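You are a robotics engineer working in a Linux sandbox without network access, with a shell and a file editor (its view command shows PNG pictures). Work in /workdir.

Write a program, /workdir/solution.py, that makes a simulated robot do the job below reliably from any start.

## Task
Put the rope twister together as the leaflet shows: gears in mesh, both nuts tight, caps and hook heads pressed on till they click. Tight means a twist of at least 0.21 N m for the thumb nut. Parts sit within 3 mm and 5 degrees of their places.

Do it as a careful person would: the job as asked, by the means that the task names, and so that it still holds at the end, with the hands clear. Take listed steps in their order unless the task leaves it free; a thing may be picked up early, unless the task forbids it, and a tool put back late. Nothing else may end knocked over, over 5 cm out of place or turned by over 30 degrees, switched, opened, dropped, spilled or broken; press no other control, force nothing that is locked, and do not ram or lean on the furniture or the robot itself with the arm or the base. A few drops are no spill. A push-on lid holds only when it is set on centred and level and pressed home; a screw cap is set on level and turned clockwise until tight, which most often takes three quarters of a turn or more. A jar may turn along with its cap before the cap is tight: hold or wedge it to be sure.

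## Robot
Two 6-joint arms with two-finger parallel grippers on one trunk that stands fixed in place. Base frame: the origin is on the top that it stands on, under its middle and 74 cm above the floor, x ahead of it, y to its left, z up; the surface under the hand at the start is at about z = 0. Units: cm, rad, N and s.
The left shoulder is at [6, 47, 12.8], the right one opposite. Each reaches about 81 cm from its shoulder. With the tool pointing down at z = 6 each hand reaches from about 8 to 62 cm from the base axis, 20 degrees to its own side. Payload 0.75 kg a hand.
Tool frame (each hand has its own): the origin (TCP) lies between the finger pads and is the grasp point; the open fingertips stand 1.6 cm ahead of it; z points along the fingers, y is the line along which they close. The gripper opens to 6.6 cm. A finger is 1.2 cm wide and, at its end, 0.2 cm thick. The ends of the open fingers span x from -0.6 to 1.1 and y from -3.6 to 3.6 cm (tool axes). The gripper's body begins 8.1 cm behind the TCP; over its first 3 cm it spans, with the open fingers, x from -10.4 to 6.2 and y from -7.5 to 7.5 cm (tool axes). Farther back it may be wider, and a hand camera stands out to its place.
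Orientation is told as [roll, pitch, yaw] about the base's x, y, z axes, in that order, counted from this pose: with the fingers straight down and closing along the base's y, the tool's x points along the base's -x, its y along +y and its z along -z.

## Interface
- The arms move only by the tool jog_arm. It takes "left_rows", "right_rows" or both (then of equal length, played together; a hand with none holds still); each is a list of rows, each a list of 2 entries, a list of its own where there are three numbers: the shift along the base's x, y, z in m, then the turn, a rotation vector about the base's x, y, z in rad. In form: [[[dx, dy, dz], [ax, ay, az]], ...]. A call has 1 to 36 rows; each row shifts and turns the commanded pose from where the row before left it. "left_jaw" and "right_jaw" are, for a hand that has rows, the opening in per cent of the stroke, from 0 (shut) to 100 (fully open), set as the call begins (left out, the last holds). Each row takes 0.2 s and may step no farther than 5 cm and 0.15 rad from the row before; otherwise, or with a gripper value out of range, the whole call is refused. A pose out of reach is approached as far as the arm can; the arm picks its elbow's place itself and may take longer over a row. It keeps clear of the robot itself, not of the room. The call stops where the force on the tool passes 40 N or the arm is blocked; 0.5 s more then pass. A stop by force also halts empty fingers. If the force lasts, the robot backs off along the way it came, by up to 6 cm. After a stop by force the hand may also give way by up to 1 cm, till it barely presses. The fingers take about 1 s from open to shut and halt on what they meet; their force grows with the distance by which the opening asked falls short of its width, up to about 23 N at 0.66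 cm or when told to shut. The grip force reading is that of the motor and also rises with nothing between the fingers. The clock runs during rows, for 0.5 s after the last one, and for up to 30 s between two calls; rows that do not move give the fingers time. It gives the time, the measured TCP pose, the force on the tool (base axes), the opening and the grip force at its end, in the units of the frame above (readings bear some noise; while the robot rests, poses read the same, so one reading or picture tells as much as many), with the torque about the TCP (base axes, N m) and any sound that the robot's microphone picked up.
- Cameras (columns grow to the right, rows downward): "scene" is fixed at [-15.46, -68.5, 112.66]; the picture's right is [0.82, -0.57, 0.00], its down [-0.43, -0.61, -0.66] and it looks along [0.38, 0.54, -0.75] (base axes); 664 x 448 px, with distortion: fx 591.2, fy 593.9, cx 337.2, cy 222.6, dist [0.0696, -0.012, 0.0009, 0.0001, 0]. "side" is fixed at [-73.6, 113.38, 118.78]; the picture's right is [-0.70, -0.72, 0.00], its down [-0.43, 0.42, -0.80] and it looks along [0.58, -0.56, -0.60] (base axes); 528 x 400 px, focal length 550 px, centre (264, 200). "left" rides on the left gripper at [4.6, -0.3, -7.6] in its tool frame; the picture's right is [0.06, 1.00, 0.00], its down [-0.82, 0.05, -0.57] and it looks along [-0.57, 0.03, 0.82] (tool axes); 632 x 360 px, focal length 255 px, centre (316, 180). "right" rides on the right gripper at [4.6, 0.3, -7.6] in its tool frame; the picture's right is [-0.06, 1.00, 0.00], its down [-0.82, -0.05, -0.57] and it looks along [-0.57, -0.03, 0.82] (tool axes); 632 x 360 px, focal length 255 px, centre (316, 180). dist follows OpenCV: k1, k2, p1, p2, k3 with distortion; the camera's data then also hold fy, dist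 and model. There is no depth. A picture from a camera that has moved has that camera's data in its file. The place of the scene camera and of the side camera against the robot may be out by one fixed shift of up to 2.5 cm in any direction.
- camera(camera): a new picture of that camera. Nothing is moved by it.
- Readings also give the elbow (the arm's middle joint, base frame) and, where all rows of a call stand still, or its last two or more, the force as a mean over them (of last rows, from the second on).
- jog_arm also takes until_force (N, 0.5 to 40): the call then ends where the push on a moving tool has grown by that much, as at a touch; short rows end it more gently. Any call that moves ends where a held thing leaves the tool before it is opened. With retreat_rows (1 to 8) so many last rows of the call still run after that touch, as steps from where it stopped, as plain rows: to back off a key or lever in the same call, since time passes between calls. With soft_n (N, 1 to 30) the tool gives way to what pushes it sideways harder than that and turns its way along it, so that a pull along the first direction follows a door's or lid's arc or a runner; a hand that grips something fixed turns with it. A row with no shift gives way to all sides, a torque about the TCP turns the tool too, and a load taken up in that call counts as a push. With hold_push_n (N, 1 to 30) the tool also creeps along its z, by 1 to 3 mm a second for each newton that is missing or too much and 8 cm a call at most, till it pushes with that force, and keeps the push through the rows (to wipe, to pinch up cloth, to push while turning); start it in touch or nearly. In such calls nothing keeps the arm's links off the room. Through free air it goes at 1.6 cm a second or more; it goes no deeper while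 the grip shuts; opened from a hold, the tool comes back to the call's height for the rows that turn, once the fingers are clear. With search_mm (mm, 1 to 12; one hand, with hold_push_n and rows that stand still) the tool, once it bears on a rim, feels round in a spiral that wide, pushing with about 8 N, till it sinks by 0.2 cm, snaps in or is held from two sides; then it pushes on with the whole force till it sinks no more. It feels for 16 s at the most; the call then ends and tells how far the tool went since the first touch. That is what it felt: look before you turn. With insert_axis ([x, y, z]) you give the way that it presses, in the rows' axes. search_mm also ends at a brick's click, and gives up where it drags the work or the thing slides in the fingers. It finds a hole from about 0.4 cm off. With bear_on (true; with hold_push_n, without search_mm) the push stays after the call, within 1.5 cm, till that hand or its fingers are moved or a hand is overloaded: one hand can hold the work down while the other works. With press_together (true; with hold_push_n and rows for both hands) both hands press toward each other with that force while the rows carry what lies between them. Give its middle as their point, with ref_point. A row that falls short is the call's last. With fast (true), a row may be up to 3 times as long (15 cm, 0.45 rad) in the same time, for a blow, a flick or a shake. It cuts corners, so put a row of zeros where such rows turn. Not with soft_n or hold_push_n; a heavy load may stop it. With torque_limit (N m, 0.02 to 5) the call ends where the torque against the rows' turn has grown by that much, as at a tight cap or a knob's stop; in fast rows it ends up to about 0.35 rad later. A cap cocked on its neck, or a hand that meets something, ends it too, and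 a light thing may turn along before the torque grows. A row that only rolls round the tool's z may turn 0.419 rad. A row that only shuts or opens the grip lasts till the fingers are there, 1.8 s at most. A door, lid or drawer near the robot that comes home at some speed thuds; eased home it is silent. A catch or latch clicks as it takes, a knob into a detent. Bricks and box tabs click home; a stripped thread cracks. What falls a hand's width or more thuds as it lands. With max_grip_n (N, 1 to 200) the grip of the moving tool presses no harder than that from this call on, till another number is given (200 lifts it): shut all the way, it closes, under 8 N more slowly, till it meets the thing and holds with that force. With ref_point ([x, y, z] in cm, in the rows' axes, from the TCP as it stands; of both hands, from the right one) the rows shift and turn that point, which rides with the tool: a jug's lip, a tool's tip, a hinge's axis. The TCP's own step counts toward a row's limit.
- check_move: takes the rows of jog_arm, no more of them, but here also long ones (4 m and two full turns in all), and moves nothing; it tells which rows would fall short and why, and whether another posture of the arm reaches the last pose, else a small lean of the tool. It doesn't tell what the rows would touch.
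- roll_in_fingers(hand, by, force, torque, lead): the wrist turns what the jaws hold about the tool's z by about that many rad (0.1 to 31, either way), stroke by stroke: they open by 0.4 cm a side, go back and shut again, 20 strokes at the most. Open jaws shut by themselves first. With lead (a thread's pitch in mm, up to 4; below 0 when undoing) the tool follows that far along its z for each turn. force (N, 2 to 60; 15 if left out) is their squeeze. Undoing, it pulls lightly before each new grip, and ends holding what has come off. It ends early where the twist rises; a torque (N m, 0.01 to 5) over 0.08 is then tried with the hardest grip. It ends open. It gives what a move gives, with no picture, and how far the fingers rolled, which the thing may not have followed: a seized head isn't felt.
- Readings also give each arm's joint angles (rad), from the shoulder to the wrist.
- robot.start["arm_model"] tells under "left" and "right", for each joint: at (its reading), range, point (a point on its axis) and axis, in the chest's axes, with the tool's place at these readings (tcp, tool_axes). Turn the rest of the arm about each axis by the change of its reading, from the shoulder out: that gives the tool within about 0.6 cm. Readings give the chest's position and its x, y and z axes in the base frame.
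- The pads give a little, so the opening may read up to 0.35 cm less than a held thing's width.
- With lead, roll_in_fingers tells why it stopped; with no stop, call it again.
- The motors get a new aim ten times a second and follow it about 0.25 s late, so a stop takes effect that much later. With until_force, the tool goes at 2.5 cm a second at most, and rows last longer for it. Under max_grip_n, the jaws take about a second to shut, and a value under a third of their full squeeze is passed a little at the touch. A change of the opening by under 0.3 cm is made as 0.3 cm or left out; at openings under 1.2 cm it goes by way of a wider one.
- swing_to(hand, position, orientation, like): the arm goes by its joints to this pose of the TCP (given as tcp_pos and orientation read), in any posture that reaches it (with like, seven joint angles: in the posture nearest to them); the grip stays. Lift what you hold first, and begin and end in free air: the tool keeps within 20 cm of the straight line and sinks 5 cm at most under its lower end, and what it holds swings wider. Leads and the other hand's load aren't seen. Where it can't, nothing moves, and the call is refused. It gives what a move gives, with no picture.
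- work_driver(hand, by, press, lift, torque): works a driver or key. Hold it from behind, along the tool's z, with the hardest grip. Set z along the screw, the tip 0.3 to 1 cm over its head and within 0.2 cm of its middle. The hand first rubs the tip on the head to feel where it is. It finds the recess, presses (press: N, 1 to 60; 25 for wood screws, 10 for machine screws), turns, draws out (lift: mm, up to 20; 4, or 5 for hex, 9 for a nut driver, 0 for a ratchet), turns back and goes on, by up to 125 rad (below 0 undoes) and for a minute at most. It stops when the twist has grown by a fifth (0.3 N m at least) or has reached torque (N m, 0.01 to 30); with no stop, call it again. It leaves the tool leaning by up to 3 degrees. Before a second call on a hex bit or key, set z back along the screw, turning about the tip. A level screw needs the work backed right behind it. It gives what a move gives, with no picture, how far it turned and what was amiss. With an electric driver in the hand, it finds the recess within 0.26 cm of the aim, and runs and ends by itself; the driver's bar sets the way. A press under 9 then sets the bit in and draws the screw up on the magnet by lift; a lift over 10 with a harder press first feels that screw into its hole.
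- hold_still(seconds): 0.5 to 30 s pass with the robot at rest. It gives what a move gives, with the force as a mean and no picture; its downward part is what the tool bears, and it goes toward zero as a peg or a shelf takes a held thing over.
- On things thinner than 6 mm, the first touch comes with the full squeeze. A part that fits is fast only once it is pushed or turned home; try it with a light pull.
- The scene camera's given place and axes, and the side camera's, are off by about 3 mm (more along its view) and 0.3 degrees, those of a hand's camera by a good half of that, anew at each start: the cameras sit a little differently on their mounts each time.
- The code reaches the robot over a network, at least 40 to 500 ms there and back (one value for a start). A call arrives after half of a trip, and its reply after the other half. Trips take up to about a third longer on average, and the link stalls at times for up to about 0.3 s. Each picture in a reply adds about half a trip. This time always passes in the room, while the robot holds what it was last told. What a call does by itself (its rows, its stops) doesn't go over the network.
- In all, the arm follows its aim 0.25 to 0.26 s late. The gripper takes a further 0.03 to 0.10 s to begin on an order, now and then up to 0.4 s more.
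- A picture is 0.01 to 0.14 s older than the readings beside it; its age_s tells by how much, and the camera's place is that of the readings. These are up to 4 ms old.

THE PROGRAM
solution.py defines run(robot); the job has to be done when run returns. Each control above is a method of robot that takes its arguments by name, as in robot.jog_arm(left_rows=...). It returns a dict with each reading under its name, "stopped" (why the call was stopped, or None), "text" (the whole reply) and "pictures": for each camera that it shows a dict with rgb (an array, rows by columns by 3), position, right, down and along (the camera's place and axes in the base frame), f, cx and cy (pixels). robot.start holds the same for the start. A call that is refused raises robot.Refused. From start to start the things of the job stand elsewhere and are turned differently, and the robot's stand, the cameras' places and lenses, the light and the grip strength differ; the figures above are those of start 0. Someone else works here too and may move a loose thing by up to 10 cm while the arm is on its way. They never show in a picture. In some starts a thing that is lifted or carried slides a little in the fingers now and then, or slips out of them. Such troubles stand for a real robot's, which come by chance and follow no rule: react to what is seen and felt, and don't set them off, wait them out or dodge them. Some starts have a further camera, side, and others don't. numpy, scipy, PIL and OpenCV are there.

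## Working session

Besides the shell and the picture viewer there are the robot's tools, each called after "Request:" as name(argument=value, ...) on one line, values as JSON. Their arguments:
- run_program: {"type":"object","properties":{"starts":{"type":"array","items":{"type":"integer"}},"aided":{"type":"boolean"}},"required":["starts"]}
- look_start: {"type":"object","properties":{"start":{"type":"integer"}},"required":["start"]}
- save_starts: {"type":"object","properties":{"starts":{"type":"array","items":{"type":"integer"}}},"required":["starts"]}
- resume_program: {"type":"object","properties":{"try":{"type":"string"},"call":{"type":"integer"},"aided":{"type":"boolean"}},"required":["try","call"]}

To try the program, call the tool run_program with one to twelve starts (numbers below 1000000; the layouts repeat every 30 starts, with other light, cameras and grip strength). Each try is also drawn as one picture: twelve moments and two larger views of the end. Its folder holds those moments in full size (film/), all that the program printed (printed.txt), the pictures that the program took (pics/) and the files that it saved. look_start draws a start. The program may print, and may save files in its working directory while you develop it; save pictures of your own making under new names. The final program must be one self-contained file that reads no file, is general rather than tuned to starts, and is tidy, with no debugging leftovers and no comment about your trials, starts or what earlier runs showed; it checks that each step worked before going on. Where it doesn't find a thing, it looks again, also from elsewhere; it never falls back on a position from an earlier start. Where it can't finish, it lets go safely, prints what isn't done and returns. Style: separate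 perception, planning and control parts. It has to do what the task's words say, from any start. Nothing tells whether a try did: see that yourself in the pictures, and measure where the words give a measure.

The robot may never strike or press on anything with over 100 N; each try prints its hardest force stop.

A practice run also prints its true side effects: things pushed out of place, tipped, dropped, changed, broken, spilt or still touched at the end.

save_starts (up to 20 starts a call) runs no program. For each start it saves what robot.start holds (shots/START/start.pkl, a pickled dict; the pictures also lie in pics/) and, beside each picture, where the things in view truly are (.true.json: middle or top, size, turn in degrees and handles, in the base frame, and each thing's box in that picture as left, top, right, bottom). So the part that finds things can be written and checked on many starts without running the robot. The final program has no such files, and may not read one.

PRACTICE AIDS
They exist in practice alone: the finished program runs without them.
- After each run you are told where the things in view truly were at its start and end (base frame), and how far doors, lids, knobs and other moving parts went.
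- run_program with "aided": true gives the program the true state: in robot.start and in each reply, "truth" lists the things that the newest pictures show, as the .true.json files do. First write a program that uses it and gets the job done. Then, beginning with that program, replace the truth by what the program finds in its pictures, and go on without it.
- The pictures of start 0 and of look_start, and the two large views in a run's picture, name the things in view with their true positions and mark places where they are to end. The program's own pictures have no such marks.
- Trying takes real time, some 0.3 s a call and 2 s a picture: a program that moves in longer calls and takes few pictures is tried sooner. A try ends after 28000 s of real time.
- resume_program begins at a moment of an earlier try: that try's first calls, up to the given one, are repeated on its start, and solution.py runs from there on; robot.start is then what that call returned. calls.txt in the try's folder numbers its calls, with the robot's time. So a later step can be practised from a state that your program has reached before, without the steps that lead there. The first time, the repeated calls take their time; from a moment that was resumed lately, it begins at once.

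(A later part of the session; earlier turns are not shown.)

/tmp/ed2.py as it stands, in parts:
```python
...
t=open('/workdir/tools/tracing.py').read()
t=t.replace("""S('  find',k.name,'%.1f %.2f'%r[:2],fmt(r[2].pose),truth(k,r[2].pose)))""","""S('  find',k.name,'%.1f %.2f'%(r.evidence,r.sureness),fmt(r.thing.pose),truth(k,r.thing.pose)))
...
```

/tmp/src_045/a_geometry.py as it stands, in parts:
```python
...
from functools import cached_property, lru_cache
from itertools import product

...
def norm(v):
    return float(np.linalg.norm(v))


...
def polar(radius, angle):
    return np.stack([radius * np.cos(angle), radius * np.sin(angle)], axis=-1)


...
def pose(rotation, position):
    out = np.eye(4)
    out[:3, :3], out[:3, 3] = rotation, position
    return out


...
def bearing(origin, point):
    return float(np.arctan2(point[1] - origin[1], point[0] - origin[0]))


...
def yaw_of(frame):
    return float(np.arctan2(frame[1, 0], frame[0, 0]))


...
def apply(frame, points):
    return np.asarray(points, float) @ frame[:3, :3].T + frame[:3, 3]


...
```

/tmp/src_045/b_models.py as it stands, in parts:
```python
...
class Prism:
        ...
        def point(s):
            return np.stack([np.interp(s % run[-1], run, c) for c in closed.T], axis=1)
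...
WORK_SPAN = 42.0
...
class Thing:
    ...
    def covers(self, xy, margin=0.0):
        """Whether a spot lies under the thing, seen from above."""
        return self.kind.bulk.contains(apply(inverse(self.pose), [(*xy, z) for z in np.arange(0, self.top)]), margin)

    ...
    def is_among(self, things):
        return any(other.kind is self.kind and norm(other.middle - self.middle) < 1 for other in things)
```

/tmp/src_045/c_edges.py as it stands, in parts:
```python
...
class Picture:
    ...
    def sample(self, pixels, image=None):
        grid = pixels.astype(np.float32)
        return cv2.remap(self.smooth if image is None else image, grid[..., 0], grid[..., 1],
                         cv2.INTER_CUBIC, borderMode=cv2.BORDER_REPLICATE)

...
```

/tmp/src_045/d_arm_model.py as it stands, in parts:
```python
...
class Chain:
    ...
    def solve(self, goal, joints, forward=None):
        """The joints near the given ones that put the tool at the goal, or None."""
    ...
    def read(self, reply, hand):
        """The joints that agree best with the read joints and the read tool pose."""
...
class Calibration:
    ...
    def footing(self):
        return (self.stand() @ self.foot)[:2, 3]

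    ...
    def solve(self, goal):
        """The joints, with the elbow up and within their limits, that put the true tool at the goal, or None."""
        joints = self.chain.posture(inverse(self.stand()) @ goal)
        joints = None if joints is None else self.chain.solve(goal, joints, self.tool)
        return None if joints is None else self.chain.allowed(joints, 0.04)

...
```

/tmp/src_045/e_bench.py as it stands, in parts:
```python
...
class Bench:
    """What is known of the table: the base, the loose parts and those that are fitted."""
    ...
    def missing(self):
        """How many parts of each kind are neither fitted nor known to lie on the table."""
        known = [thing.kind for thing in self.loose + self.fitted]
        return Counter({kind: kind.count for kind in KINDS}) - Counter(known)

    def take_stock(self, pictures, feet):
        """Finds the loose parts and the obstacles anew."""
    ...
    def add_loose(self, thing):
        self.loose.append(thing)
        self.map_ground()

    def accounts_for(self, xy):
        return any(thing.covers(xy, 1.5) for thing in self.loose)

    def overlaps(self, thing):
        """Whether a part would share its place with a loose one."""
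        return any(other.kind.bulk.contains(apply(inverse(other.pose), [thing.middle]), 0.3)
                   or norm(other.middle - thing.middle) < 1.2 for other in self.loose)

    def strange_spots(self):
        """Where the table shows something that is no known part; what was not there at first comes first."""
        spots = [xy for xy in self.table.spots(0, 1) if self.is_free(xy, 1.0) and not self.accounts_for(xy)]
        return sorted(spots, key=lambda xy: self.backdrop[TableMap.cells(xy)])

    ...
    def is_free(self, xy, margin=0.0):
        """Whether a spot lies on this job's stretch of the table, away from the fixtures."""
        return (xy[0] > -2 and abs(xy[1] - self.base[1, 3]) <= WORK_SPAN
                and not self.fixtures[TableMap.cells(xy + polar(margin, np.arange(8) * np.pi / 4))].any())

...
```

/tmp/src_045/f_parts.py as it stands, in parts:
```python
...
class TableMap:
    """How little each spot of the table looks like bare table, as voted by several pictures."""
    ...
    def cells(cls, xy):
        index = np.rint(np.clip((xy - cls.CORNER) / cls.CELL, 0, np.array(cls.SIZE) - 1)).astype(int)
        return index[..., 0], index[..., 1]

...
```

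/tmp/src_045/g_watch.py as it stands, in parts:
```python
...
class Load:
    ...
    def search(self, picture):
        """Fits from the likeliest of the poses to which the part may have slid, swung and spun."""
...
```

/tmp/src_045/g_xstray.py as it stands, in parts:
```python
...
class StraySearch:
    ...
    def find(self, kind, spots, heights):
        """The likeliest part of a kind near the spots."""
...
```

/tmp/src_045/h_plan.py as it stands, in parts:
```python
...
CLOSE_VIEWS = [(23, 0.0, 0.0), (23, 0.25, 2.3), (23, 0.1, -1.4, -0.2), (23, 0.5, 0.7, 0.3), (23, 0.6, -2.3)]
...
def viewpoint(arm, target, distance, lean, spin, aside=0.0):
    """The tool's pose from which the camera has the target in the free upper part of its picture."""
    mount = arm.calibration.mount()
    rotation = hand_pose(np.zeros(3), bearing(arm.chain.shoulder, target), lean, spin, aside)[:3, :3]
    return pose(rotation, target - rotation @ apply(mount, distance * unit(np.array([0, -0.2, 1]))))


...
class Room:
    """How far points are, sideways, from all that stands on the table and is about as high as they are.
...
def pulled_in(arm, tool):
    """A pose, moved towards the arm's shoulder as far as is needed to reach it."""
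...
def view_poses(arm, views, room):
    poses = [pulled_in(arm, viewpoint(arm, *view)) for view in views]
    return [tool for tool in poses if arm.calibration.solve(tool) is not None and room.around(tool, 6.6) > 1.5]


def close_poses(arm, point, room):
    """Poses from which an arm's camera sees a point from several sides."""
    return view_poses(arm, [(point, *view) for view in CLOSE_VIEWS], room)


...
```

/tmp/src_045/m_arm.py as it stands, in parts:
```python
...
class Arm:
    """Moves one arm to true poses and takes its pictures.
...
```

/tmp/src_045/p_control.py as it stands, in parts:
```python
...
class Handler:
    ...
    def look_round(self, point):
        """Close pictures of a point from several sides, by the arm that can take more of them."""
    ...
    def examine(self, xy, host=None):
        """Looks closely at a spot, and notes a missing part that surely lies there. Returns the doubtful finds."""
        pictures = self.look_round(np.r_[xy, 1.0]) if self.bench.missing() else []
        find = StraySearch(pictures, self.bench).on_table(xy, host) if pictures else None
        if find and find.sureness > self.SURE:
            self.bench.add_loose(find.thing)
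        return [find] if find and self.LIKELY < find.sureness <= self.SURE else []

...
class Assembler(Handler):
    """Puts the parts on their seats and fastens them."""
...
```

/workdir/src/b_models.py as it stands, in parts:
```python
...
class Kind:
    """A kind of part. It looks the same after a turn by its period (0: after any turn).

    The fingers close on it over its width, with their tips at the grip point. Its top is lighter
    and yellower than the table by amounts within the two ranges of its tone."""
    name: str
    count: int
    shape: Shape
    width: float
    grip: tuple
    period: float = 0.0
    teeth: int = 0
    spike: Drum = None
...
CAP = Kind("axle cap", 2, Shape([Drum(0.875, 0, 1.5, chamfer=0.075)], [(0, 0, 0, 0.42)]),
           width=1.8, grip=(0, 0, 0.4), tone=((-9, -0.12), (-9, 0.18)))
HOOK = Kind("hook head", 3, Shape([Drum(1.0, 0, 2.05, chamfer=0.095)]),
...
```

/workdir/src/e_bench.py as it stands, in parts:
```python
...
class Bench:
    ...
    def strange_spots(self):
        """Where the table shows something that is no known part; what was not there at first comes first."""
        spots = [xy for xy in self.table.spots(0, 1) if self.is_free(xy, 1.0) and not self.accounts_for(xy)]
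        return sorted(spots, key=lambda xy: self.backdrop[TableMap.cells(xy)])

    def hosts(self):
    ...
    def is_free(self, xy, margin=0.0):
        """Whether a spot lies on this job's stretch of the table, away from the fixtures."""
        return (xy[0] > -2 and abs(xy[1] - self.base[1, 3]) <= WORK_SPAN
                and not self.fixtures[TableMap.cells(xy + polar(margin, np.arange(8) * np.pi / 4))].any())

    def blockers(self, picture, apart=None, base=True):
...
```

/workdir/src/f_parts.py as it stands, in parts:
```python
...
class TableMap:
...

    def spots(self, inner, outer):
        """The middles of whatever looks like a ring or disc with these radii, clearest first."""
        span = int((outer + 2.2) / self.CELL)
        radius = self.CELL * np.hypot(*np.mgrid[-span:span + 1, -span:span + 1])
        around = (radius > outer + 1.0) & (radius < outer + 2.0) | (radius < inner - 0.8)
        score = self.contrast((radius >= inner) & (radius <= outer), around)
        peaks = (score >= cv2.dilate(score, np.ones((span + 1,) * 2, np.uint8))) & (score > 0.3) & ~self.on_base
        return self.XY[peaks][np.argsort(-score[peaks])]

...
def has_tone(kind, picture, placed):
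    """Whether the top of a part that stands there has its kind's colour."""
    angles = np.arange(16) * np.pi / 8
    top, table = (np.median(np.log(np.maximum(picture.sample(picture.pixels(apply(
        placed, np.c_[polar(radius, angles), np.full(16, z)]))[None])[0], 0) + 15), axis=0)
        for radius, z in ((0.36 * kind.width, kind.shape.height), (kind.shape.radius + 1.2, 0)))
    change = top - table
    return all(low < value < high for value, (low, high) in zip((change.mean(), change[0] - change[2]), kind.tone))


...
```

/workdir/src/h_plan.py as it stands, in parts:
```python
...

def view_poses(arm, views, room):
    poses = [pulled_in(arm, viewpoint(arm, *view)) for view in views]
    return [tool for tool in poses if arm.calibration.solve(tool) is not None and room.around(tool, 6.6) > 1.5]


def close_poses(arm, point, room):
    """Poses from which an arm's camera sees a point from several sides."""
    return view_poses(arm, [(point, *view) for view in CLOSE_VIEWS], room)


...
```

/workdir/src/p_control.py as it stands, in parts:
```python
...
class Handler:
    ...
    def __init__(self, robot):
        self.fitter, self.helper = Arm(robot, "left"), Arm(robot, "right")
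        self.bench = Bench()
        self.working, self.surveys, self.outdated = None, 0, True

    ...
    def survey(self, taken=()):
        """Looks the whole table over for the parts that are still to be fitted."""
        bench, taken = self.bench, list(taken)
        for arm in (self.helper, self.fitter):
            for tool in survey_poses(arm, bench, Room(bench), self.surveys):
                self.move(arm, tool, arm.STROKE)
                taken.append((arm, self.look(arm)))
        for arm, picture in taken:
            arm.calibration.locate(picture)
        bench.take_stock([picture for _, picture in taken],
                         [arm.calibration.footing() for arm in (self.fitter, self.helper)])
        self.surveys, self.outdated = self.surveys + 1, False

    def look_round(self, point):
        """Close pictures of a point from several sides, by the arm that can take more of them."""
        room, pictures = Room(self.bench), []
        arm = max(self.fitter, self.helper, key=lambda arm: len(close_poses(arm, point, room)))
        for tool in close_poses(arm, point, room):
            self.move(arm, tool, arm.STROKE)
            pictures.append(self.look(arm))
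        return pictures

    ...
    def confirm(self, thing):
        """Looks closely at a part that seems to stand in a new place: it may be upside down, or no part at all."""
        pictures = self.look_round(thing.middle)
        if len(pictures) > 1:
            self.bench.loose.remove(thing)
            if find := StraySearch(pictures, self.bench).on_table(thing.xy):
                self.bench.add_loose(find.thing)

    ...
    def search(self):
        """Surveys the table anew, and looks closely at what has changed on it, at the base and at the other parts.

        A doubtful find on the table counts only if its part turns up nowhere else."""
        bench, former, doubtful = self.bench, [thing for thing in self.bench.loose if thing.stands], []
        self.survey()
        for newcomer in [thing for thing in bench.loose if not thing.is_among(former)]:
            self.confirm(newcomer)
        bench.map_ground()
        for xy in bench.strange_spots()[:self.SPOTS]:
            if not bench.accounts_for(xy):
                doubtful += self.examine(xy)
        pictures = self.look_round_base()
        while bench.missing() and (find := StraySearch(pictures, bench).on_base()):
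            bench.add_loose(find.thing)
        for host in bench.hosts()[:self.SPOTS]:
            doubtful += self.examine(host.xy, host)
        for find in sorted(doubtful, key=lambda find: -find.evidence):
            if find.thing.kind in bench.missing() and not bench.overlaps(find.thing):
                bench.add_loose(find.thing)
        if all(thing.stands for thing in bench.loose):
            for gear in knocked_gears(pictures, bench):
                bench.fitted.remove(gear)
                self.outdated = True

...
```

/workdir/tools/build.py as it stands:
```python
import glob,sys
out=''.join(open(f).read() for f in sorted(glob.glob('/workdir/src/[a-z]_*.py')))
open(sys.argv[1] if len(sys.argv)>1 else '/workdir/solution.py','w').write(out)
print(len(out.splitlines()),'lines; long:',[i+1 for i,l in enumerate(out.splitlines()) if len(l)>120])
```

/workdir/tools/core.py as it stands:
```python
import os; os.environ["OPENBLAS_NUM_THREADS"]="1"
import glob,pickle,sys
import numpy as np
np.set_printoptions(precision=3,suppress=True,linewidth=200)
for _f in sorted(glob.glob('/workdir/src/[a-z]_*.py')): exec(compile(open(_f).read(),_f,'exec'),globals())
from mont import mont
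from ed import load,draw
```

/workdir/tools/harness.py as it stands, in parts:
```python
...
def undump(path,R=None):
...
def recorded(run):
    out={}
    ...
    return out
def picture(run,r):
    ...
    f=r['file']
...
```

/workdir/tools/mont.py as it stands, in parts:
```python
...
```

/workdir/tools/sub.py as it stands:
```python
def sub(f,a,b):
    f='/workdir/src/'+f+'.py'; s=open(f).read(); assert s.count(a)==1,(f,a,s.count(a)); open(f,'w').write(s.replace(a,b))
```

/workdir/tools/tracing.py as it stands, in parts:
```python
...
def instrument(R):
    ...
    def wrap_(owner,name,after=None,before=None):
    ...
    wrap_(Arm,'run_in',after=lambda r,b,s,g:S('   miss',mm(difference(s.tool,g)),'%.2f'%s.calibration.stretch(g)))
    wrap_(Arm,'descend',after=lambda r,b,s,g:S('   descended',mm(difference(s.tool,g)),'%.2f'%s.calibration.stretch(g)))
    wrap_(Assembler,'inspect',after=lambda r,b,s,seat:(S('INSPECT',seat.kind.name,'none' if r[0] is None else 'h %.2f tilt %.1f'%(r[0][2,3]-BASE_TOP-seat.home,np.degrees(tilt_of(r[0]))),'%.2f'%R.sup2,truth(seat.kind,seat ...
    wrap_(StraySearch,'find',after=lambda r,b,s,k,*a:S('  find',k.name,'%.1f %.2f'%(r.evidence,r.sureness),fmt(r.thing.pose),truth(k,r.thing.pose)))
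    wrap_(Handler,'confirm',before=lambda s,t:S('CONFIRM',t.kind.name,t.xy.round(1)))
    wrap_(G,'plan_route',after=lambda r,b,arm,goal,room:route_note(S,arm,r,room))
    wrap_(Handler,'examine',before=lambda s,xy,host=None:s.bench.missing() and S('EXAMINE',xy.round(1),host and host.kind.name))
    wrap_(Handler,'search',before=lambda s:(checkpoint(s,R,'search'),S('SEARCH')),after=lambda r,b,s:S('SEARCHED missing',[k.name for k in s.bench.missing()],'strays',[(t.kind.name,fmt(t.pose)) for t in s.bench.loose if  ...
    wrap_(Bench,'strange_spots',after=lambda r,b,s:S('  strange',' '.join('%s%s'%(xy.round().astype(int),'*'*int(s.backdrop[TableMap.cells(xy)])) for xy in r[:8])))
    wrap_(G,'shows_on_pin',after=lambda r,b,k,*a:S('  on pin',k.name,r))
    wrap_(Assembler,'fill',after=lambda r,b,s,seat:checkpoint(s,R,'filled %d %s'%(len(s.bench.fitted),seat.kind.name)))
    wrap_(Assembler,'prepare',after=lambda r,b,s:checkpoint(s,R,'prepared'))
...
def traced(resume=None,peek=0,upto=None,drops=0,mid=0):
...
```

```bash
cd /workdir; head -30 src/a_geometry.py; python3 - <<'EOF'
import sys; sys.path.insert(0,'tools')
from sub import sub
sub('b_models','''The fingers close on it over its width, with their tips at the grip point. Its top is lighter
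    and yellower than the table by amounts within the two ranges of its tone."""''','''The fingers close on it over its width, with their tips at the grip point. It is lighter
    and yellower than the table by amounts within the two ranges of its tone."""''')
sub('b_models','tone=((-9, -0.12), (-9, 0.18)))','tone=((-9, -0.12), (-9, 0.25)))')
sub('f_parts','''    """Whether the top of a part that stands there has its kind's colour."""
    angles = np.arange(16) * np.pi / 8
    top, table = (np.median(np.log(np.maximum(picture.sample(picture.pixels(apply(
        placed, np.c_[polar(radius, angles), np.full(16, z)]))[None])[0], 0) + 15), axis=0)
        for radius, z in ((0.36 * kind.width, kind.shape.height), (kind.shape.radius + 1.2, 0)))
    change = top - table
    return all(low < value < high for value, (low, high) in zip((change.mean(), change[0] - change[2]), kind.tone))
''','''    """Whether a part that stands there has its kind's colour. Where the sun bleaches its top, its side keeps it."""
    def colour(radius, angles, height):
        pixels = picture.pixels(apply(placed, np.c_[polar(radius, angles), np.full(len(angles), height)]))
        return np.median(np.log(np.maximum(picture.sample(pixels[None])[0], 0) + 15), axis=0)

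    around = np.arange(16) * np.pi / 8
    facing = bearing(placed[:2, 3], picture.pose[:2, 3]) - yaw_of(placed) + np.linspace(-1, 1, 16)
    table = colour(kind.shape.radius + 1.2, around, 0)
    top = colour(0.36 * kind.width, around, kind.shape.height) - table
    side = colour(0.5 * kind.width, facing, kind.shape.height / 2) - table
    tone = top.mean(), max(top[0] - top[2], side[0] - side[2])
    return all(low < value < high for value, (low, high) in zip(tone, kind.tone))
''')
sub('f_parts','''    def spots(self, inner, outer):
        """The middles of whatever looks like a ring or disc with these radii, clearest first."""''','''    def spots(self, inner, outer, favour=0.0):
        """The middles of whatever looks like a ring or disc with these radii, the clearest and most favoured first."""''')
sub('f_parts','np.argsort(-score[peaks])','np.argsort(-(score + favour)[peaks])')
sub('e_bench','''        """Where the table shows something that is no known part; what was not there at first comes first."""
        spots = [xy for xy in self.table.spots(0, 1) if self.is_free(xy, 1.0) and not self.accounts_for(xy)]
        return sorted(spots, key=lambda xy: self.backdrop[TableMap.cells(xy)])
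''','''        """Where the table shows something that is no known part; what was not there at first counts more."""
        return (xy for xy in self.table.spots(0, 1, 0.2 * ~self.backdrop)
                if self.is_free(xy, 1.0) and not self.accounts_for(xy))
''')
sub('e_bench','''        """Whether a spot lies on this job's stretch of the table, away from the fixtures."""
        return (xy[0] > -2 and abs(xy[1] - self.base[1, 3]) <= WORK_SPAN
                and not self.fixtures[TableMap.cells(xy + polar(margin, np.arange(8) * np.pi / 4))].any())
''','''        """Whether a spot lies on this job's stretch of the table, away from the fixtures, farther from tall ones."""
        near, far = (self.fixtures[TableMap.cells(xy + polar(radius, np.arange(8) * np.pi / 4))].max()
                     for radius in (margin, 3.5 * margin))
        return xy[0] > -2 and abs(xy[1] - self.base[1, 3]) <= WORK_SPAN and near == 0 and far < 12
''')
sub('h_plan','''def view_poses(arm, views, room):
    poses = [pulled_in(arm, viewpoint(arm, *view)) for view in views]
    return [tool for tool in poses if arm.calibration.solve(tool) is not None and room.around(tool, 6.6) > 1.5]
''','''def view_poses(arm, views, room, leeway=np.inf):
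    """The poses for those of the views that an arm can take from within some leeway of their places."""
    wanted = [viewpoint(arm, *view) for view in views]
    poses = [near for tool in wanted if norm(((near := pulled_in(arm, tool)) - tool)[:3, 3]) < leeway]
    return [tool for tool in poses if arm.calibration.solve(tool) is not None and room.around(tool, 6.6) > 1.5]
''')
sub('h_plan','''def close_poses(arm, point, room):
    """Poses from which an arm's camera sees a point from several sides."""
    return view_poses(arm, [(point, *view) for view in CLOSE_VIEWS], room)
''','''def plan_close_look(point, arms, bench):
    """The arm that can see a point closely from most sides, and its poses; there are none if one side is all."""
    room, views = Room(bench), [(point, *view) for view in CLOSE_VIEWS]
    arm, poses = max(((arm, view_poses(arm, views, room, 12.0)) for arm in arms), key=lambda plan: len(plan[1]))
    return arm, poses * (len(poses) > 1)
''')
sub('p_control','''        """Close pictures of a point from several sides, by the arm that can take more of them."""
        room, pictures = Room(self.bench), []
        arm = max(self.fitter, self.helper, key=lambda arm: len(close_poses(arm, point, room)))
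        for tool in close_poses(arm, point, room):
''','''        """Close pictures of a point from several sides, if an arm can take them."""
        (arm, poses), pictures = plan_close_look(point, self.arms, self.bench), []
        for tool in poses:
''')
sub('p_control','''        self.fitter, self.helper = Arm(robot, "left"), Arm(robot, "right")
''','''        self.arms = self.fitter, self.helper = Arm(robot, "left"), Arm(robot, "right")
''')
sub('p_control','''        bench.take_stock([picture for _, picture in taken],
                         [arm.calibration.footing() for arm in (self.fitter, self.helper)])
''','''        bench.take_stock([picture for _, picture in taken], [arm.calibration.footing() for arm in self.arms])
''')
sub('p_control','''        pictures = self.look_round(thing.middle)
        if len(pictures) > 1:
''','''        if pictures := self.look_round(thing.middle):
''')
sub('p_control','''        for xy in bench.strange_spots()[:self.SPOTS]:
            if not bench.accounts_for(xy):
                doubtful += self.examine(xy)
''','''        spots = (xy for xy in bench.strange_spots() if plan_close_look(np.r_[xy, 1.0], self.arms, bench)[1])
        for xy in islice(spots, self.SPOTS):
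            doubtful += self.examine(xy)
''')
sub('p_control','''            if find.thing.kind in bench.missing() and not bench.overlaps(find.thing):
''','''            if find.thing.kind in bench.missing() and bench.is_free(find.thing.xy, 1) and not bench.overlaps(find.thing):
''')
sub('a_geometry','from itertools import product','from itertools import islice, product')
EOF
python3 tools/build.py /tmp/cand.py
```

```text
"""Assembles the rope twister with the two arms, guided by the hand cameras.

Lengths are in cm, angles in rad, and poses are 4 x 4 matrices. The file has five parts:
geometry, the models of the things, perception, planning and control.
"""
import re
from collections import Counter
from contextlib import suppress
from dataclasses import dataclass, replace
from functools import cached_property, lru_cache
from itertools import product

import cv2
import numpy as np
from scipy.spatial.transform import Rotation

# ======================================================================================
# Geometry
# ======================================================================================

UP = np.array([0.0, 0.0, 1.0])
FINGERS_DOWN = np.diag([-1.0, 1.0, -1.0])


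def norm(v):
    return float(np.linalg.norm(v))


def unit(v):
    return v / np.maximum(np.linalg.norm(v, axis=-1, keepdims=True), 1e-12)
2445 lines; long: [2117]
```

```bash
cd /workdir; python3 - <<'EOF'
import sys; sys.path.insert(0,'tools')
from sub import sub
sub('p_control','''        for find in sorted(doubtful, key=lambda find: -find.evidence):
            if find.thing.kind in bench.missing() and bench.is_free(find.thing.xy, 1) and not bench.overlaps(find.thing):
                bench.add_loose(find.thing)
''','''        for thing in [find.thing for find in sorted(doubtful, key=lambda find: -find.evidence)]:
            if thing.kind in bench.missing() and bench.is_free(thing.xy, 1.0) and not bench.overlaps(thing):
                bench.add_loose(thing)
''')
s=open('tools/tracing.py').read()
a=s.index("    wrap_(Bench,'strange_spots'"); b=s.index('\n',a)
s=s[:a]+"    ss=Bench.strange_spots; wrap_(Bench,'strange_spots',after=lambda r,b,s:S('  strange',' '.join('%s%s'%(xy.round().astype(int),'*'*int(s.backdrop[TableMap.cells(xy)])) for xy in list(ss(s))[:8])))"+s[b:]
open('tools/tracing.py','w').write(s)
EOF
python3 tools/build.py /tmp/cand.py
cat > tools/stock.py <<'EOF'
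"""Re-runs the first stock-taking on recorded surveys, with the pictures' brightness scaled by a gain."""
import sys; sys.path.insert(0,'/workdir/tools')
from harness import *
import multiprocessing as mp
GAIN=float(sys.argv[1]); FIRST=int(sys.argv[2]) if len(sys.argv)>2 else 29
def survey(f,gain=1):
    d=f[:-8]; run=d.split('/')[-1]; m=re.search(r'== checkpoint (\d+) prepared',open(f).read())
    if not m or not os.path.exists(d+'/pics.pkl'): return None
    a=undump('%s/ck/%s.pkl'%(d,m[1])); r=recorded(run); K=[k for k in sorted(r) if k<=int(m[1]) and r[k]['pose'] is not None]
    K=[k for k in K if r[k]['opening']>6 and r[k]['pose'][2,3]>0]; P=[picture(run,r[k]) for k in K]
    for p in P: p.rgb=np.clip(p.rgb*gain,0,255).astype(np.uint8)
    return run,a,P
def one(f):
    cv2.setNumThreads(1); s=survey(f,GAIN)
    if s is None: return None
    run,a,P=s; b=a.bench; old=b.loose; b.leaflet0=b.leaflet; b.leaflet=b.backdrop=None
    first=lambda h:[p for p in P if p.hand==h]
    P=first('left')[2:]+first('right')[1:]
    b.take_stock(P,[x.calibration.footing() for x in (a.fitter,a.helper)])
    lost=[t for t in old if not t.is_among(b.loose)]; new=[t for t in b.loose if not t.is_among(old)]
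    n=[len(plan_close_look(apply(b.base,[2,0,1.5]),(a.fitter,a.helper),b)[1])]
    sp=list(b.strange_spots())
    rank=lambda t:next((i for i,xy in enumerate(sp) if t.covers(xy,1.5)),None)
    if lost or new or n[0]<4 or b.leaflet is None: return '%s lost %s new %s base views %s leaflet %s'%(run,[(t.kind.name,t.xy.round().tolist(),rank(t)) for t in lost],[(t.kind.name,t.xy.round().tolist()) for t in new],n,b.leaflet is not None)
    return ''
if __name__=='__main__':
    F=[f for f in sorted(glob.glob('/workdir/runs/0[2345]*_start*/log.txt')) if int(f.split('/')[-2][:3])>=FIRST]
    R=[r for r in mp.Pool(2).map(one,F) if r is not None]; print(len(R),'surveys'); print('\n'.join(filter(None,R)))
EOF
time python3 tools/stock.py 1.0
```

```text
2445 lines; long: []
65 surveys
048_start325 lost [] new [('hook head', [28.0, 37.0])] base views [5] leaflet True
real	6m14.400s
user	11m20.007s
sys	0m1.895s
```

```bash
cd /workdir; time python3 tools/stock.py 1.45 36
```

```text
33 surveys
036_start125 lost [('spacer', [28.0, 45.0], None), ('thumb nut', [21.0, 18.0], 1), ('hook head', [33.0, 43.0], 3), ('hook head', [49.0, 9.0], 0)] new [] base views [5] leaflet False
036_start134 lost [('spacer', [17.0, 45.0], None)] new [] base views [5] leaflet True
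036_start135 lost [('thumb nut', [19.0, -9.0], 1)] new [('thumb nut', [27.0, 21.0])] base views [5] leaflet True
036_start136 lost [('spacer', [22.0, 33.0], 0)] new [] base views [5] leaflet True
042_start251 lost [('spacer', [8.0, 35.0], None)] new [] base views [5] leaflet True
048_start325 lost [('spacer', [21.0, 32.0], 6), ('hook head', [30.0, 43.0], 3), ('hook head', [30.0, 31.0], 2)] new [] base views [5] leaflet True
real	3m28.507s
user	6m29.050s
sys	0m1.400s
```

```bash
cd /workdir; cat > solution.py <<'EOF'
import sys; sys.path.insert(0,'/workdir/tools')
from tracing import traced
import core
_t=core.has_tone
core.has_tone=lambda kind,picture,placed:kind is not core.HOOK and _t(kind,picture,placed)
_f=core.Assembler.fill
def fill(s,seat):
    s.arms=s.fitter,s.helper; s.outdated=True
    return _f(s,seat)
core.Assembler.fill=fill
run=traced(upto=1,resume=('048_start325',82))
EOF
```

```text
(no output)
```

Request:
resume_program(try="048_start325", call=82)

```text
start 325: the program ran to its end; ended at 367 s after 95 calls; force stops 0; side effects: none; picture: runs/049_start325/film.png
truly, at the start (base frame, cm): centre gear middle [20.5, 21.6, 1.7], turned -77.0 degrees; crank gear middle [18.1, 5.4, 3.2], turned -48.0 degrees; horseshoe plate middle [41.7, 33.9, 0.5], turned -82.0 degrees; small gear middle [23.1, -7.8, 2.0], turned -24.0 degrees; small gear middle [55.7, -15.5, 2.0], turned -121.0 degrees; small gear middle [37.1, -15.2, 2.0], turned -1.0 degrees; plate spacer middle [37.4, 44.0, 0.7], turned -84.0 degrees; plate spacer middle [20.3, 32.0, 0.7], turned -145.0 degrees; hook head middle [27.5, 37.0, 2.1], turned -92.0 degrees; hook head middle [29.7, 30.8, 2.1], turned 41.0 degrees; hook head middle [29.9, 42.6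, 2.1], turned 130.0 degrees; thumb nut middle [27.6, -13.8, 0.9], turned 27.0 degrees; axle cap middle [31.5, -7.2, 0.8], turned -45.0 degrees; thumb nut middle [46.7, 7.0, 0.9], turned -15.0 degrees; axle cap middle [46.3, 0.5, 0.8], turned -125.0 degrees; dowel blank middle [47.0, -52.7, 2.8], turned -90.0 degrees
truly, at the end (base frame, cm): centre gear middle [34.5, 14.7, 3.5], turned -81.0 degrees; crank gear middle [18.1, 5.4, 3.2], turned -48.0 degrees; horseshoe plate middle [41.7, 33.9, 0.5], turned -82.0 degrees; small gear middle [23.1, -7.8, 2.0], turned -24.0 degrees; small gear middle [55.7, -15.5, 2.0], turned -121.0 degrees; small gear middle [37.1, -15.2, 2.0], turned -1.0 degrees; plate spacer middle [37.4, 44.0, 0.7], turned -84.0 degrees; plate spacer middle [20.3, 32.0, 0.7], turned -145.0 degrees; hook head middle [27.5, 37.0, 2.1], turned -92.0 degrees; hook head middle [29.7, 30.8, 2.1], turned 41.0 degrees; hook head middle [29.9, 42.6, 2.1], turned 130.0 degrees; thumb nut middle [27.6, -13.8, 0.9], turned 27.0 degrees; axle cap middle [31.5, -7.2, 0.8], turned -45.0 degrees; thumb nut middle [46.7, 7.0, 0.9], turned -15.0 degrees; axle cap middle [46.3, 0.5, 0.8], turned -125.0 degrees; guide bridge middle [31.5, -30.8, 1.1], turned -90.0 degrees
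```

```bash
cd /workdir; cp fallback_045.py.txt solution.py; grep -v "^#\|sight\|miss (" runs/049_start325/log.txt | cut -c1-260 | head -50
```

```text
== checkpoint 82 search real 0 cpu 1
SEARCH
STOCK missing {'hook head': 3} leaflet [52.25 13.25] ce[21 22] sm[ 57 -15] sm[24 -8] sm[ 38 -15] cr[18  6] sp[21 32] sp[38 44] ho[42 33] th[47  7] th[ 28 -13] ax[47  1] ax[32 -7]
  strange [29 43] [29 32] [27 38]* [33 56]* [ 33 -27]*
EXAMINE [29.2 43.2] None
  find hook head 9.5 0.64 [30.19 42.87 0.00] yaw 131 tilt 0.0 
EXAMINE [29.2 31.5] None
  find hook head 11.8 0.62 [30.08 31.13 0.00] yaw 41 tilt 0.0 
EXAMINE [27.  37.5] None
  find hook head 9.0 0.62 [27.86 37.25 0.00] yaw -92 tilt 0.0 
SEARCHED missing [] strays [] outdated False
PICK centre gear left [21.00 21.82 0.00] yaw 3 tilt 0.0 lean 0.00 wt 0.00 op 1.6 cost 0.0 
  again True 0.89 [20.97 21.79 0.04] yaw 3 tilt 0.2 (-0.2 -0.3 0.4|-4 1 -1) 
  again True 0.88 [20.94 21.79 0.07] yaw 3 tilt 0.2 (-0.4 -0.0 0.3|4 3 -1) 
   descended (-0.4 0.7 0.3|3 -1 -2) 0.52
  down centre gear 0.87
  pinched (-0.3 0.0 -0.2|1 0 -0)
  load 250 [ 0.16 -0.01  3.12] bias (0.0 -0.0 0.0|0 1 0)
  follow True 1.00 (-0.2 0.0 0.2|-2 -5 -0) [20.79 21.83 4.09] yaw 4 tilt 0.4 
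  follow True 1.00 (0.0 0.1 0.2|-4 4 -1) [34.68 15.01 9.87] yaw 0 tilt 0.7 
  follow True 1.01 (0.0 -0.0 -0.2|3 -0 1) [34.98 15.00 7.12] yaw 0 tilt 0.8 
  follow True 0.99 (0.0 0.0 -0.0|-1 -0 0) [34.97 14.98 6.74] yaw -0 tilt 0.1 
  lined (0, 0) (-0.3 -0.3 0.4|-1 1 -3)
LOWER centre gear True h 0.03 (0.1 -0.3 0.3|-7 -7 -5)
INSPECT centre gear h -0.00 tilt 0.3 0.89 
== checkpoint 172 filled 1 centre gear real 155 cpu 49
real 158 cpu 50
```

```bash
cd /workdir; rm -rf /tmp/src_050; cp -r src /tmp/src_050; cat > solution.py <<'EOF'
import sys; sys.path.insert(0,'/workdir/tools')
from tracing import traced
run=traced(drops=2,mid=1)
EOF
cat tools/st.sh tools/rec.sh
```

```text
#!/bin/bash
# status of a batch: st.sh NNN
cd /workdir/runs; for d in $1_*; do echo "$d: $(grep -c '^#' $d/log.txt) calls; $(grep '== checkpoint' $d/log.txt | tail -1 | cut -d' ' -f3-) ; troubles $(grep -c '!!' $d/log.txt) lowerfail $(grep -c 'LOWER.*False' $d/log.txt) stocks $(grep -c STOCK $d/log.txt) $(grep -c Traceback $d/log.txt | sed 's/^0$//')"; done
#!/bin/bash
# recovery digest: rec.sh RUNDIR
grep -E '!!|DROP|SEARCHED|CONFIRM|EXAMINE|  find|LOWER.*False|route |force|REFUSED|Traceback|Error|PICK.*tilt [1-9][0-9]' /workdir/runs/$1/log.txt | grep -v 'torque' | sed 's/ yaw [-0-9.]*//g; s/TROUBLE //; s/outdated False//' | cut -c1-${2:-150}
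```

Request:
run_program(starts=[400,401,406,413,415], aided=true)

```text
start 400: the program ran to its end; ended at 2541 s after 1183 calls; force stops 0; side effects: none; picture: runs/050_start400/film.png
truly, at the start (base frame, cm): centre gear middle [37.3, 32.8, 1.7], turned 131.0 degrees; crank gear middle [13.8, -11.7, 3.2], turned -30.0 degrees; horseshoe plate middle [37.0, 47.3, 0.5], turned -1.0 degrees; small gear middle [9.9, 17.5, 2.0], turned 112.0 degrees; small gear middle [24.1, -5.6, 2.0], turned -55.0 degrees; small gear middle [15.1, 8.9, 2.0], turned -107.0 degrees; plate spacer middle [13.3, 26.6, 0.7], turned -108.0 degrees; plate spacer middle [18.9, 43.7, 0.7], turned -125.0 degrees; hook head middle [17.3, 15.5, 2.1], turned 120.0 degrees; hook head middle [36.1, -0.6, 2.1], turned -174.0 degrees; hook head middle [24.9, -14.0, 2.1], turned 140.0 degrees; thumb nut middle [44.9, -15.3, 0.9], turned -42.0 degrees; axle cap middle [32.2, -14.0, 0.8], turned -133.0 degrees; thumb nut middle [37.2, -6.2, 0.9], turned -27.0 degrees; axle cap middle [38.7, 4.9, 0.8], turned -120.0 degrees; dowel blank middle [42.0, -47.7, 2.8], turned -90.0 degrees
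truly, at the end (base frame, cm): centre gear middle [29.5, 19.8, 3.5], turned 58.0 degrees; crank gear middle [29.5, 12.6, 5.0], turned -85.0 degrees; horseshoe plate middle [29.4, 20.6, 3.6], turned -90.0 degrees; small gear middle [29.5, 24.9, 3.8], turned 94.0 degrees; small gear middle [25.0, 17.1, 3.8], turned 173.0 degrees; small gear middle [34.0, 17.1, 3.8], turned -76.0 degrees; plate spacer middle [34.0, 22.3, 2.4], turned 177.0 degrees; plate spacer middle [25.0, 22.3, 2.4], turned -140.0 degrees; hook head middle [34.0, 17.1, 6.6], turned -169.0 degrees; hook head middle [29.5, 24.9, 6.6], turned 22.0 degrees; hook head middle [25.0, 17.1, 6.6], turned 156.0 degrees; thumb nut middle [25.0, 22.4, 5.0], turned 24.0 degrees; axle cap middle [29.5, 12.9, 6.1], turned 137.0 degrees; thumb nut middle [34.0, 22.4, 5.0], turned 143.0 degrees; axle cap middle [29.5, 19.8, 6.1], turned 15.0 degrees; guide bridge middle [26.5, -25.8, 1.1], turned -90.0 degrees

start 401: the program ran to its end; ended at 2801 s after 1359 calls; force stops 0; side effects: none; picture: runs/050_start401/film.png
truly, at the start (base frame, cm): centre gear middle [25.3, 39.6, 1.7], turned -53.0 degrees; crank gear middle [44.4, 28.5, 3.2], turned 67.0 degrees; horseshoe plate middle [49.6, 46.8, 0.5], turned 107.0 degrees; small gear middle [32.1, -20.9, 2.0], turned 96.0 degrees; small gear middle [21.0, -10.4, 2.0], turned -178.0 degrees; small gear middle [46.2, -12.3, 2.0], turned -111.0 degrees; plate spacer middle [8.4, 34.7, 0.7], turned 69.0 degrees; plate spacer middle [47.6, 14.0, 0.7], turned 173.0 degrees; hook head middle [17.1, 16.5, 2.1], turned -1.0 degrees; hook head middle [15.0, 9.7, 2.1], turned -168.0 degrees; hook head middle [16.3, -0.8, 2.1], turned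 -24.0 degrees; thumb nut middle [21.0, 5.4, 0.9], turned -56.0 degrees; axle cap middle [46.9, -17.3, 0.8], turned -87.0 degrees; thumb nut middle [48.2, -5.2, 0.9], turned 151.0 degrees; axle cap middle [58.1, -14.1, 0.8], turned -113.0 degrees; rope twister leaflet middle [61.7, 12.8, 13.3], turned -90.0 degrees
truly, at the end (base frame, cm): centre gear middle [34.5, 14.8, 3.5], turned -122.0 degrees; crank gear middle [34.7, 7.6, 5.0], turned -67.0 degrees; horseshoe plate middle [34.5, 15.7, 3.6], turned -91.0 degrees; small gear middle [34.5, 20.0, 3.8], turned 134.0 degrees; small gear middle [39.0, 12.2, 3.8], turned -163.0 degrees; small gear middle [29.9, 12.2, 3.8], turned -99.0 degrees; plate spacer middle [30.0, 17.4, 2.4], turned -37.0 degrees; hook head middle [29.9, 12.1, 6.6], turned 122.0 degrees; hook head middle [39.0, 12.2, 6.6], turned 179.0 degrees; hook head middle [34.5, 20.0, 6.6], turned -43.0 degrees; thumb nut middle [39.0, 17.4, 5.0], turned 99.0 degrees; axle cap middle [34.5, 14.8, 6.1], turned 22.0 degrees; thumb nut middle [30.0, 17.4, 5.0], turned -88.0 degrees; axle cap middle [34.5, 8.0, 6.1], turned -100.0 degrees; guide bridge middle [31.5, -30.7, 1.1], turned -90.0 degrees; grooved backer middle [44.5, -31.0, 1.5], turned -90.0 degrees

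start 406: the program ran to its end; ended at 4878 s after 2075 calls; force stops 0; side effects: none; picture: runs/050_start406/film.png
truly, at the start (base frame, cm): centre gear middle [15.0, 29.5, 1.7], turned -161.0 degrees; crank gear middle [26.4, -0.4, 3.2], turned -64.0 degrees; horseshoe plate middle [38.6, 39.7, 0.5], turned 136.0 degrees; small gear middle [19.9, 10.0, 2.0], turned -51.0 degrees; small gear middle [63.1, -7.2, 2.0], turned 56.0 degrees; small gear middle [35.8, -3.9, 2.0], turned -102.0 degrees; plate spacer middle [23.0, 33.7, 0.7], turned 101.0 degrees; plate spacer middle [25.9, 46.0, 0.7], turned -2.0 degrees; hook head middle [38.5, 1.8, 2.1], turned -166.0 degrees; hook head middle [46.5, 25.1, 2.1], turned -44.0 degrees; hook head middle [43.0, -9.8, 2.1], turned -139.0 degrees; thumb nut middle [19.3, 18.5, 0.9], turned 156.0 degrees; axle cap middle [47.0, 2.2, 0.8], turned -165.0 degrees; thumb nut middle [28.9, -11.0, 0.9], turned 179.0 degrees; axle cap middle [45.0, -2.5, 0.8], turned -137.0 degrees; dowel blank middle [47.0, -47.7, 2.8], turned -90.0 degrees
truly, at the end (base frame, cm): centre gear middle [34.5, 19.7, 3.5], turned -100.0 degrees; crank gear middle [34.5, 12.6, 5.0], turned -90.0 degrees; horseshoe plate middle [34.5, 20.6, 3.6], turned -91.0 degrees; small gear middle [39.0, 17.1, 3.8], turned -80.0 degrees; small gear middle [30.0, 17.2, 3.8], turned 117.0 degrees; small gear middle [34.5, 24.9, 3.8], turned -42.0 degrees; plate spacer middle [38.9, 22.4, 2.4], turned 177.0 degrees; plate spacer middle [30.0, 22.3, 2.4], turned -33.0 degrees; hook head middle [34.5, 25.0, 6.6], turned -45.0 degrees; hook head middle [39.0, 17.1, 6.6], turned -169.0 degrees; hook head middle [30.0, 17.2, 6.6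], turned -157.0 degrees; thumb nut middle [39.0, 22.4, 5.0], turned -43.0 degrees; axle cap middle [34.5, 13.0, 6.1], turned 7.0 degrees; thumb nut middle [30.0, 22.4, 5.0], turned 62.0 degrees; axle cap middle [34.5, 19.7, 6.1], turned -46.0 degrees; guide bridge middle [31.5, -25.8, 1.1], turned -90.0 degrees

start 413: the program ran to its end; ended at 4099 s after 1533 calls; force stops 0; side effects: none; picture: runs/050_start413/film.png
truly, at the start (base frame, cm): centre gear middle [18.6, 27.8, 1.7], turned 50.0 degrees; crank gear middle [21.0, -3.2, 3.2], turned -14.0 degrees; horseshoe plate middle [39.4, 33.7, 0.5], turned 178.0 degrees; small gear middle [48.6, -17.6, 2.0], turned 38.0 degrees; small gear middle [38.5, -18.7, 2.0], turned 82.0 degrees; small gear middle [35.6, -10.6, 2.0], turned 160.0 degrees; plate spacer middle [20.7, 38.0, 0.7], turned 121.0 degrees; plate spacer middle [28.8, 31.7, 0.7], turned 37.0 degrees; hook head middle [55.3, -4.9, 2.1], turned 124.0 degrees; hook head middle [30.6, -2.2, 2.1], turned 115.0 degrees; hook head middle [24.9, 10.8, 2.1], turned -81.0 degrees; thumb nut middle [18.5, 9.3, 0.9], turned 55.0 degrees; axle cap middle [17.7, 15.5, 0.8], turned 94.0 degrees; thumb nut middle [45.2, -0.3, 0.9], turned -87.0 degrees; axle cap middle [43.2, -9.2, 0.8], turned 10.0 degrees; dowel blank middle [47.0, -52.7, 2.8], turned -90.0 degrees
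truly, at the end (base frame, cm): centre gear middle [34.5, 14.8, 3.5], turned 101.0 degrees; crank gear middle [34.5, 7.6, 5.0], turned -91.0 degrees; horseshoe plate middle [34.5, 15.6, 3.6], turned -90.0 degrees; small gear middle [34.5, 19.9, 3.8], turned 131.0 degrees; small gear middle [30.0, 12.1, 3.8], turned 163.0 degrees; small gear middle [39.0, 12.1, 3.8], turned -121.0 degrees; plate spacer middle [38.9, 17.4, 2.4], turned 2.0 degrees; plate spacer middle [30.0, 17.4, 2.4], turned 22.0 degrees; hook head middle [30.0, 12.1, 6.6], turned 124.0 degrees; hook head middle [39.0, 12.2, 6.6], turned -23.0 degrees; hook head middle [34.5, 19.9, 6.6], turned -112.0 degrees; thumb nut middle [39.0, 17.3, 5.0], turned -156.0 degrees; axle cap middle [34.5, 14.7, 6.1], turned 139.0 degrees; thumb nut middle [30.0, 17.3, 5.0], turned 63.0 degrees; axle cap middle [34.5, 8.0, 6.1], turned 41.0 degrees; guide bridge middle [31.5, -30.8, 1.1], turned -90.0 degrees

start 415: the program ran to its end; ended at 4902 s after 1891 calls; force stops 0; side effects: none; picture: runs/050_start415/film.png
truly, at the start (base frame, cm): centre gear middle [20.5, 21.6, 1.7], turned -77.0 degrees; crank gear middle [18.1, 5.4, 3.2], turned -48.0 degrees; horseshoe plate middle [41.7, 33.9, 0.5], turned -82.0 degrees; small gear middle [23.1, -7.8, 2.0], turned -24.0 degrees; small gear middle [55.7, -15.5, 2.0], turned -121.0 degrees; small gear middle [37.1, -15.2, 2.0], turned -1.0 degrees; plate spacer middle [37.4, 44.0, 0.7], turned -84.0 degrees; plate spacer middle [20.3, 32.0, 0.7], turned -145.0 degrees; hook head middle [27.5, 37.0, 2.1], turned -92.0 degrees; hook head middle [29.7, 30.8, 2.1], turned 41.0 degrees; hook head middle [29.9, 42.6, 2.1], turned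 130.0 degrees; thumb nut middle [27.6, -13.8, 0.9], turned 27.0 degrees; axle cap middle [31.5, -7.2, 0.8], turned -45.0 degrees; thumb nut middle [46.7, 7.0, 0.9], turned -15.0 degrees; axle cap middle [46.3, 0.5, 0.8], turned -125.0 degrees; dowel blank middle [47.0, -52.7, 2.8], turned -90.0 degrees
truly, at the end (base frame, cm): centre gear middle [34.5, 14.8, 3.5], turned -55.0 degrees; crank gear middle [34.6, 7.6, 5.0], turned -74.0 degrees; horseshoe plate middle [34.5, 15.7, 3.6], turned -90.0 degrees; small gear middle [39.0, 12.1, 3.8], turned 140.0 degrees; small gear middle [30.0, 12.1, 3.8], turned -26.0 degrees; small gear middle [34.5, 19.9, 3.8], turned 75.0 degrees; plate spacer middle [30.0, 17.4, 2.4], turned -114.0 degrees; plate spacer middle [39.1, 17.3, 2.4], turned -70.0 degrees; hook head middle [30.0, 12.1, 6.6], turned -147.0 degrees; hook head middle [39.0, 12.1, 6.6], turned 44.0 degrees; hook head middle [34.5, 20.0, 6.6], turned 68.0 degrees; thumb nut middle [30.0, 17.3, 5.0], turned -145.0 degrees; axle cap middle [34.5, 14.7, 6.1], turned -30.0 degrees; thumb nut middle [39.0, 17.3, 5.0], turned 77.0 degrees; axle cap middle [34.5, 8.0, 6.1], turned 74.0 degrees; guide bridge middle [31.5, -30.8, 1.1], turned -90.0 degrees
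```

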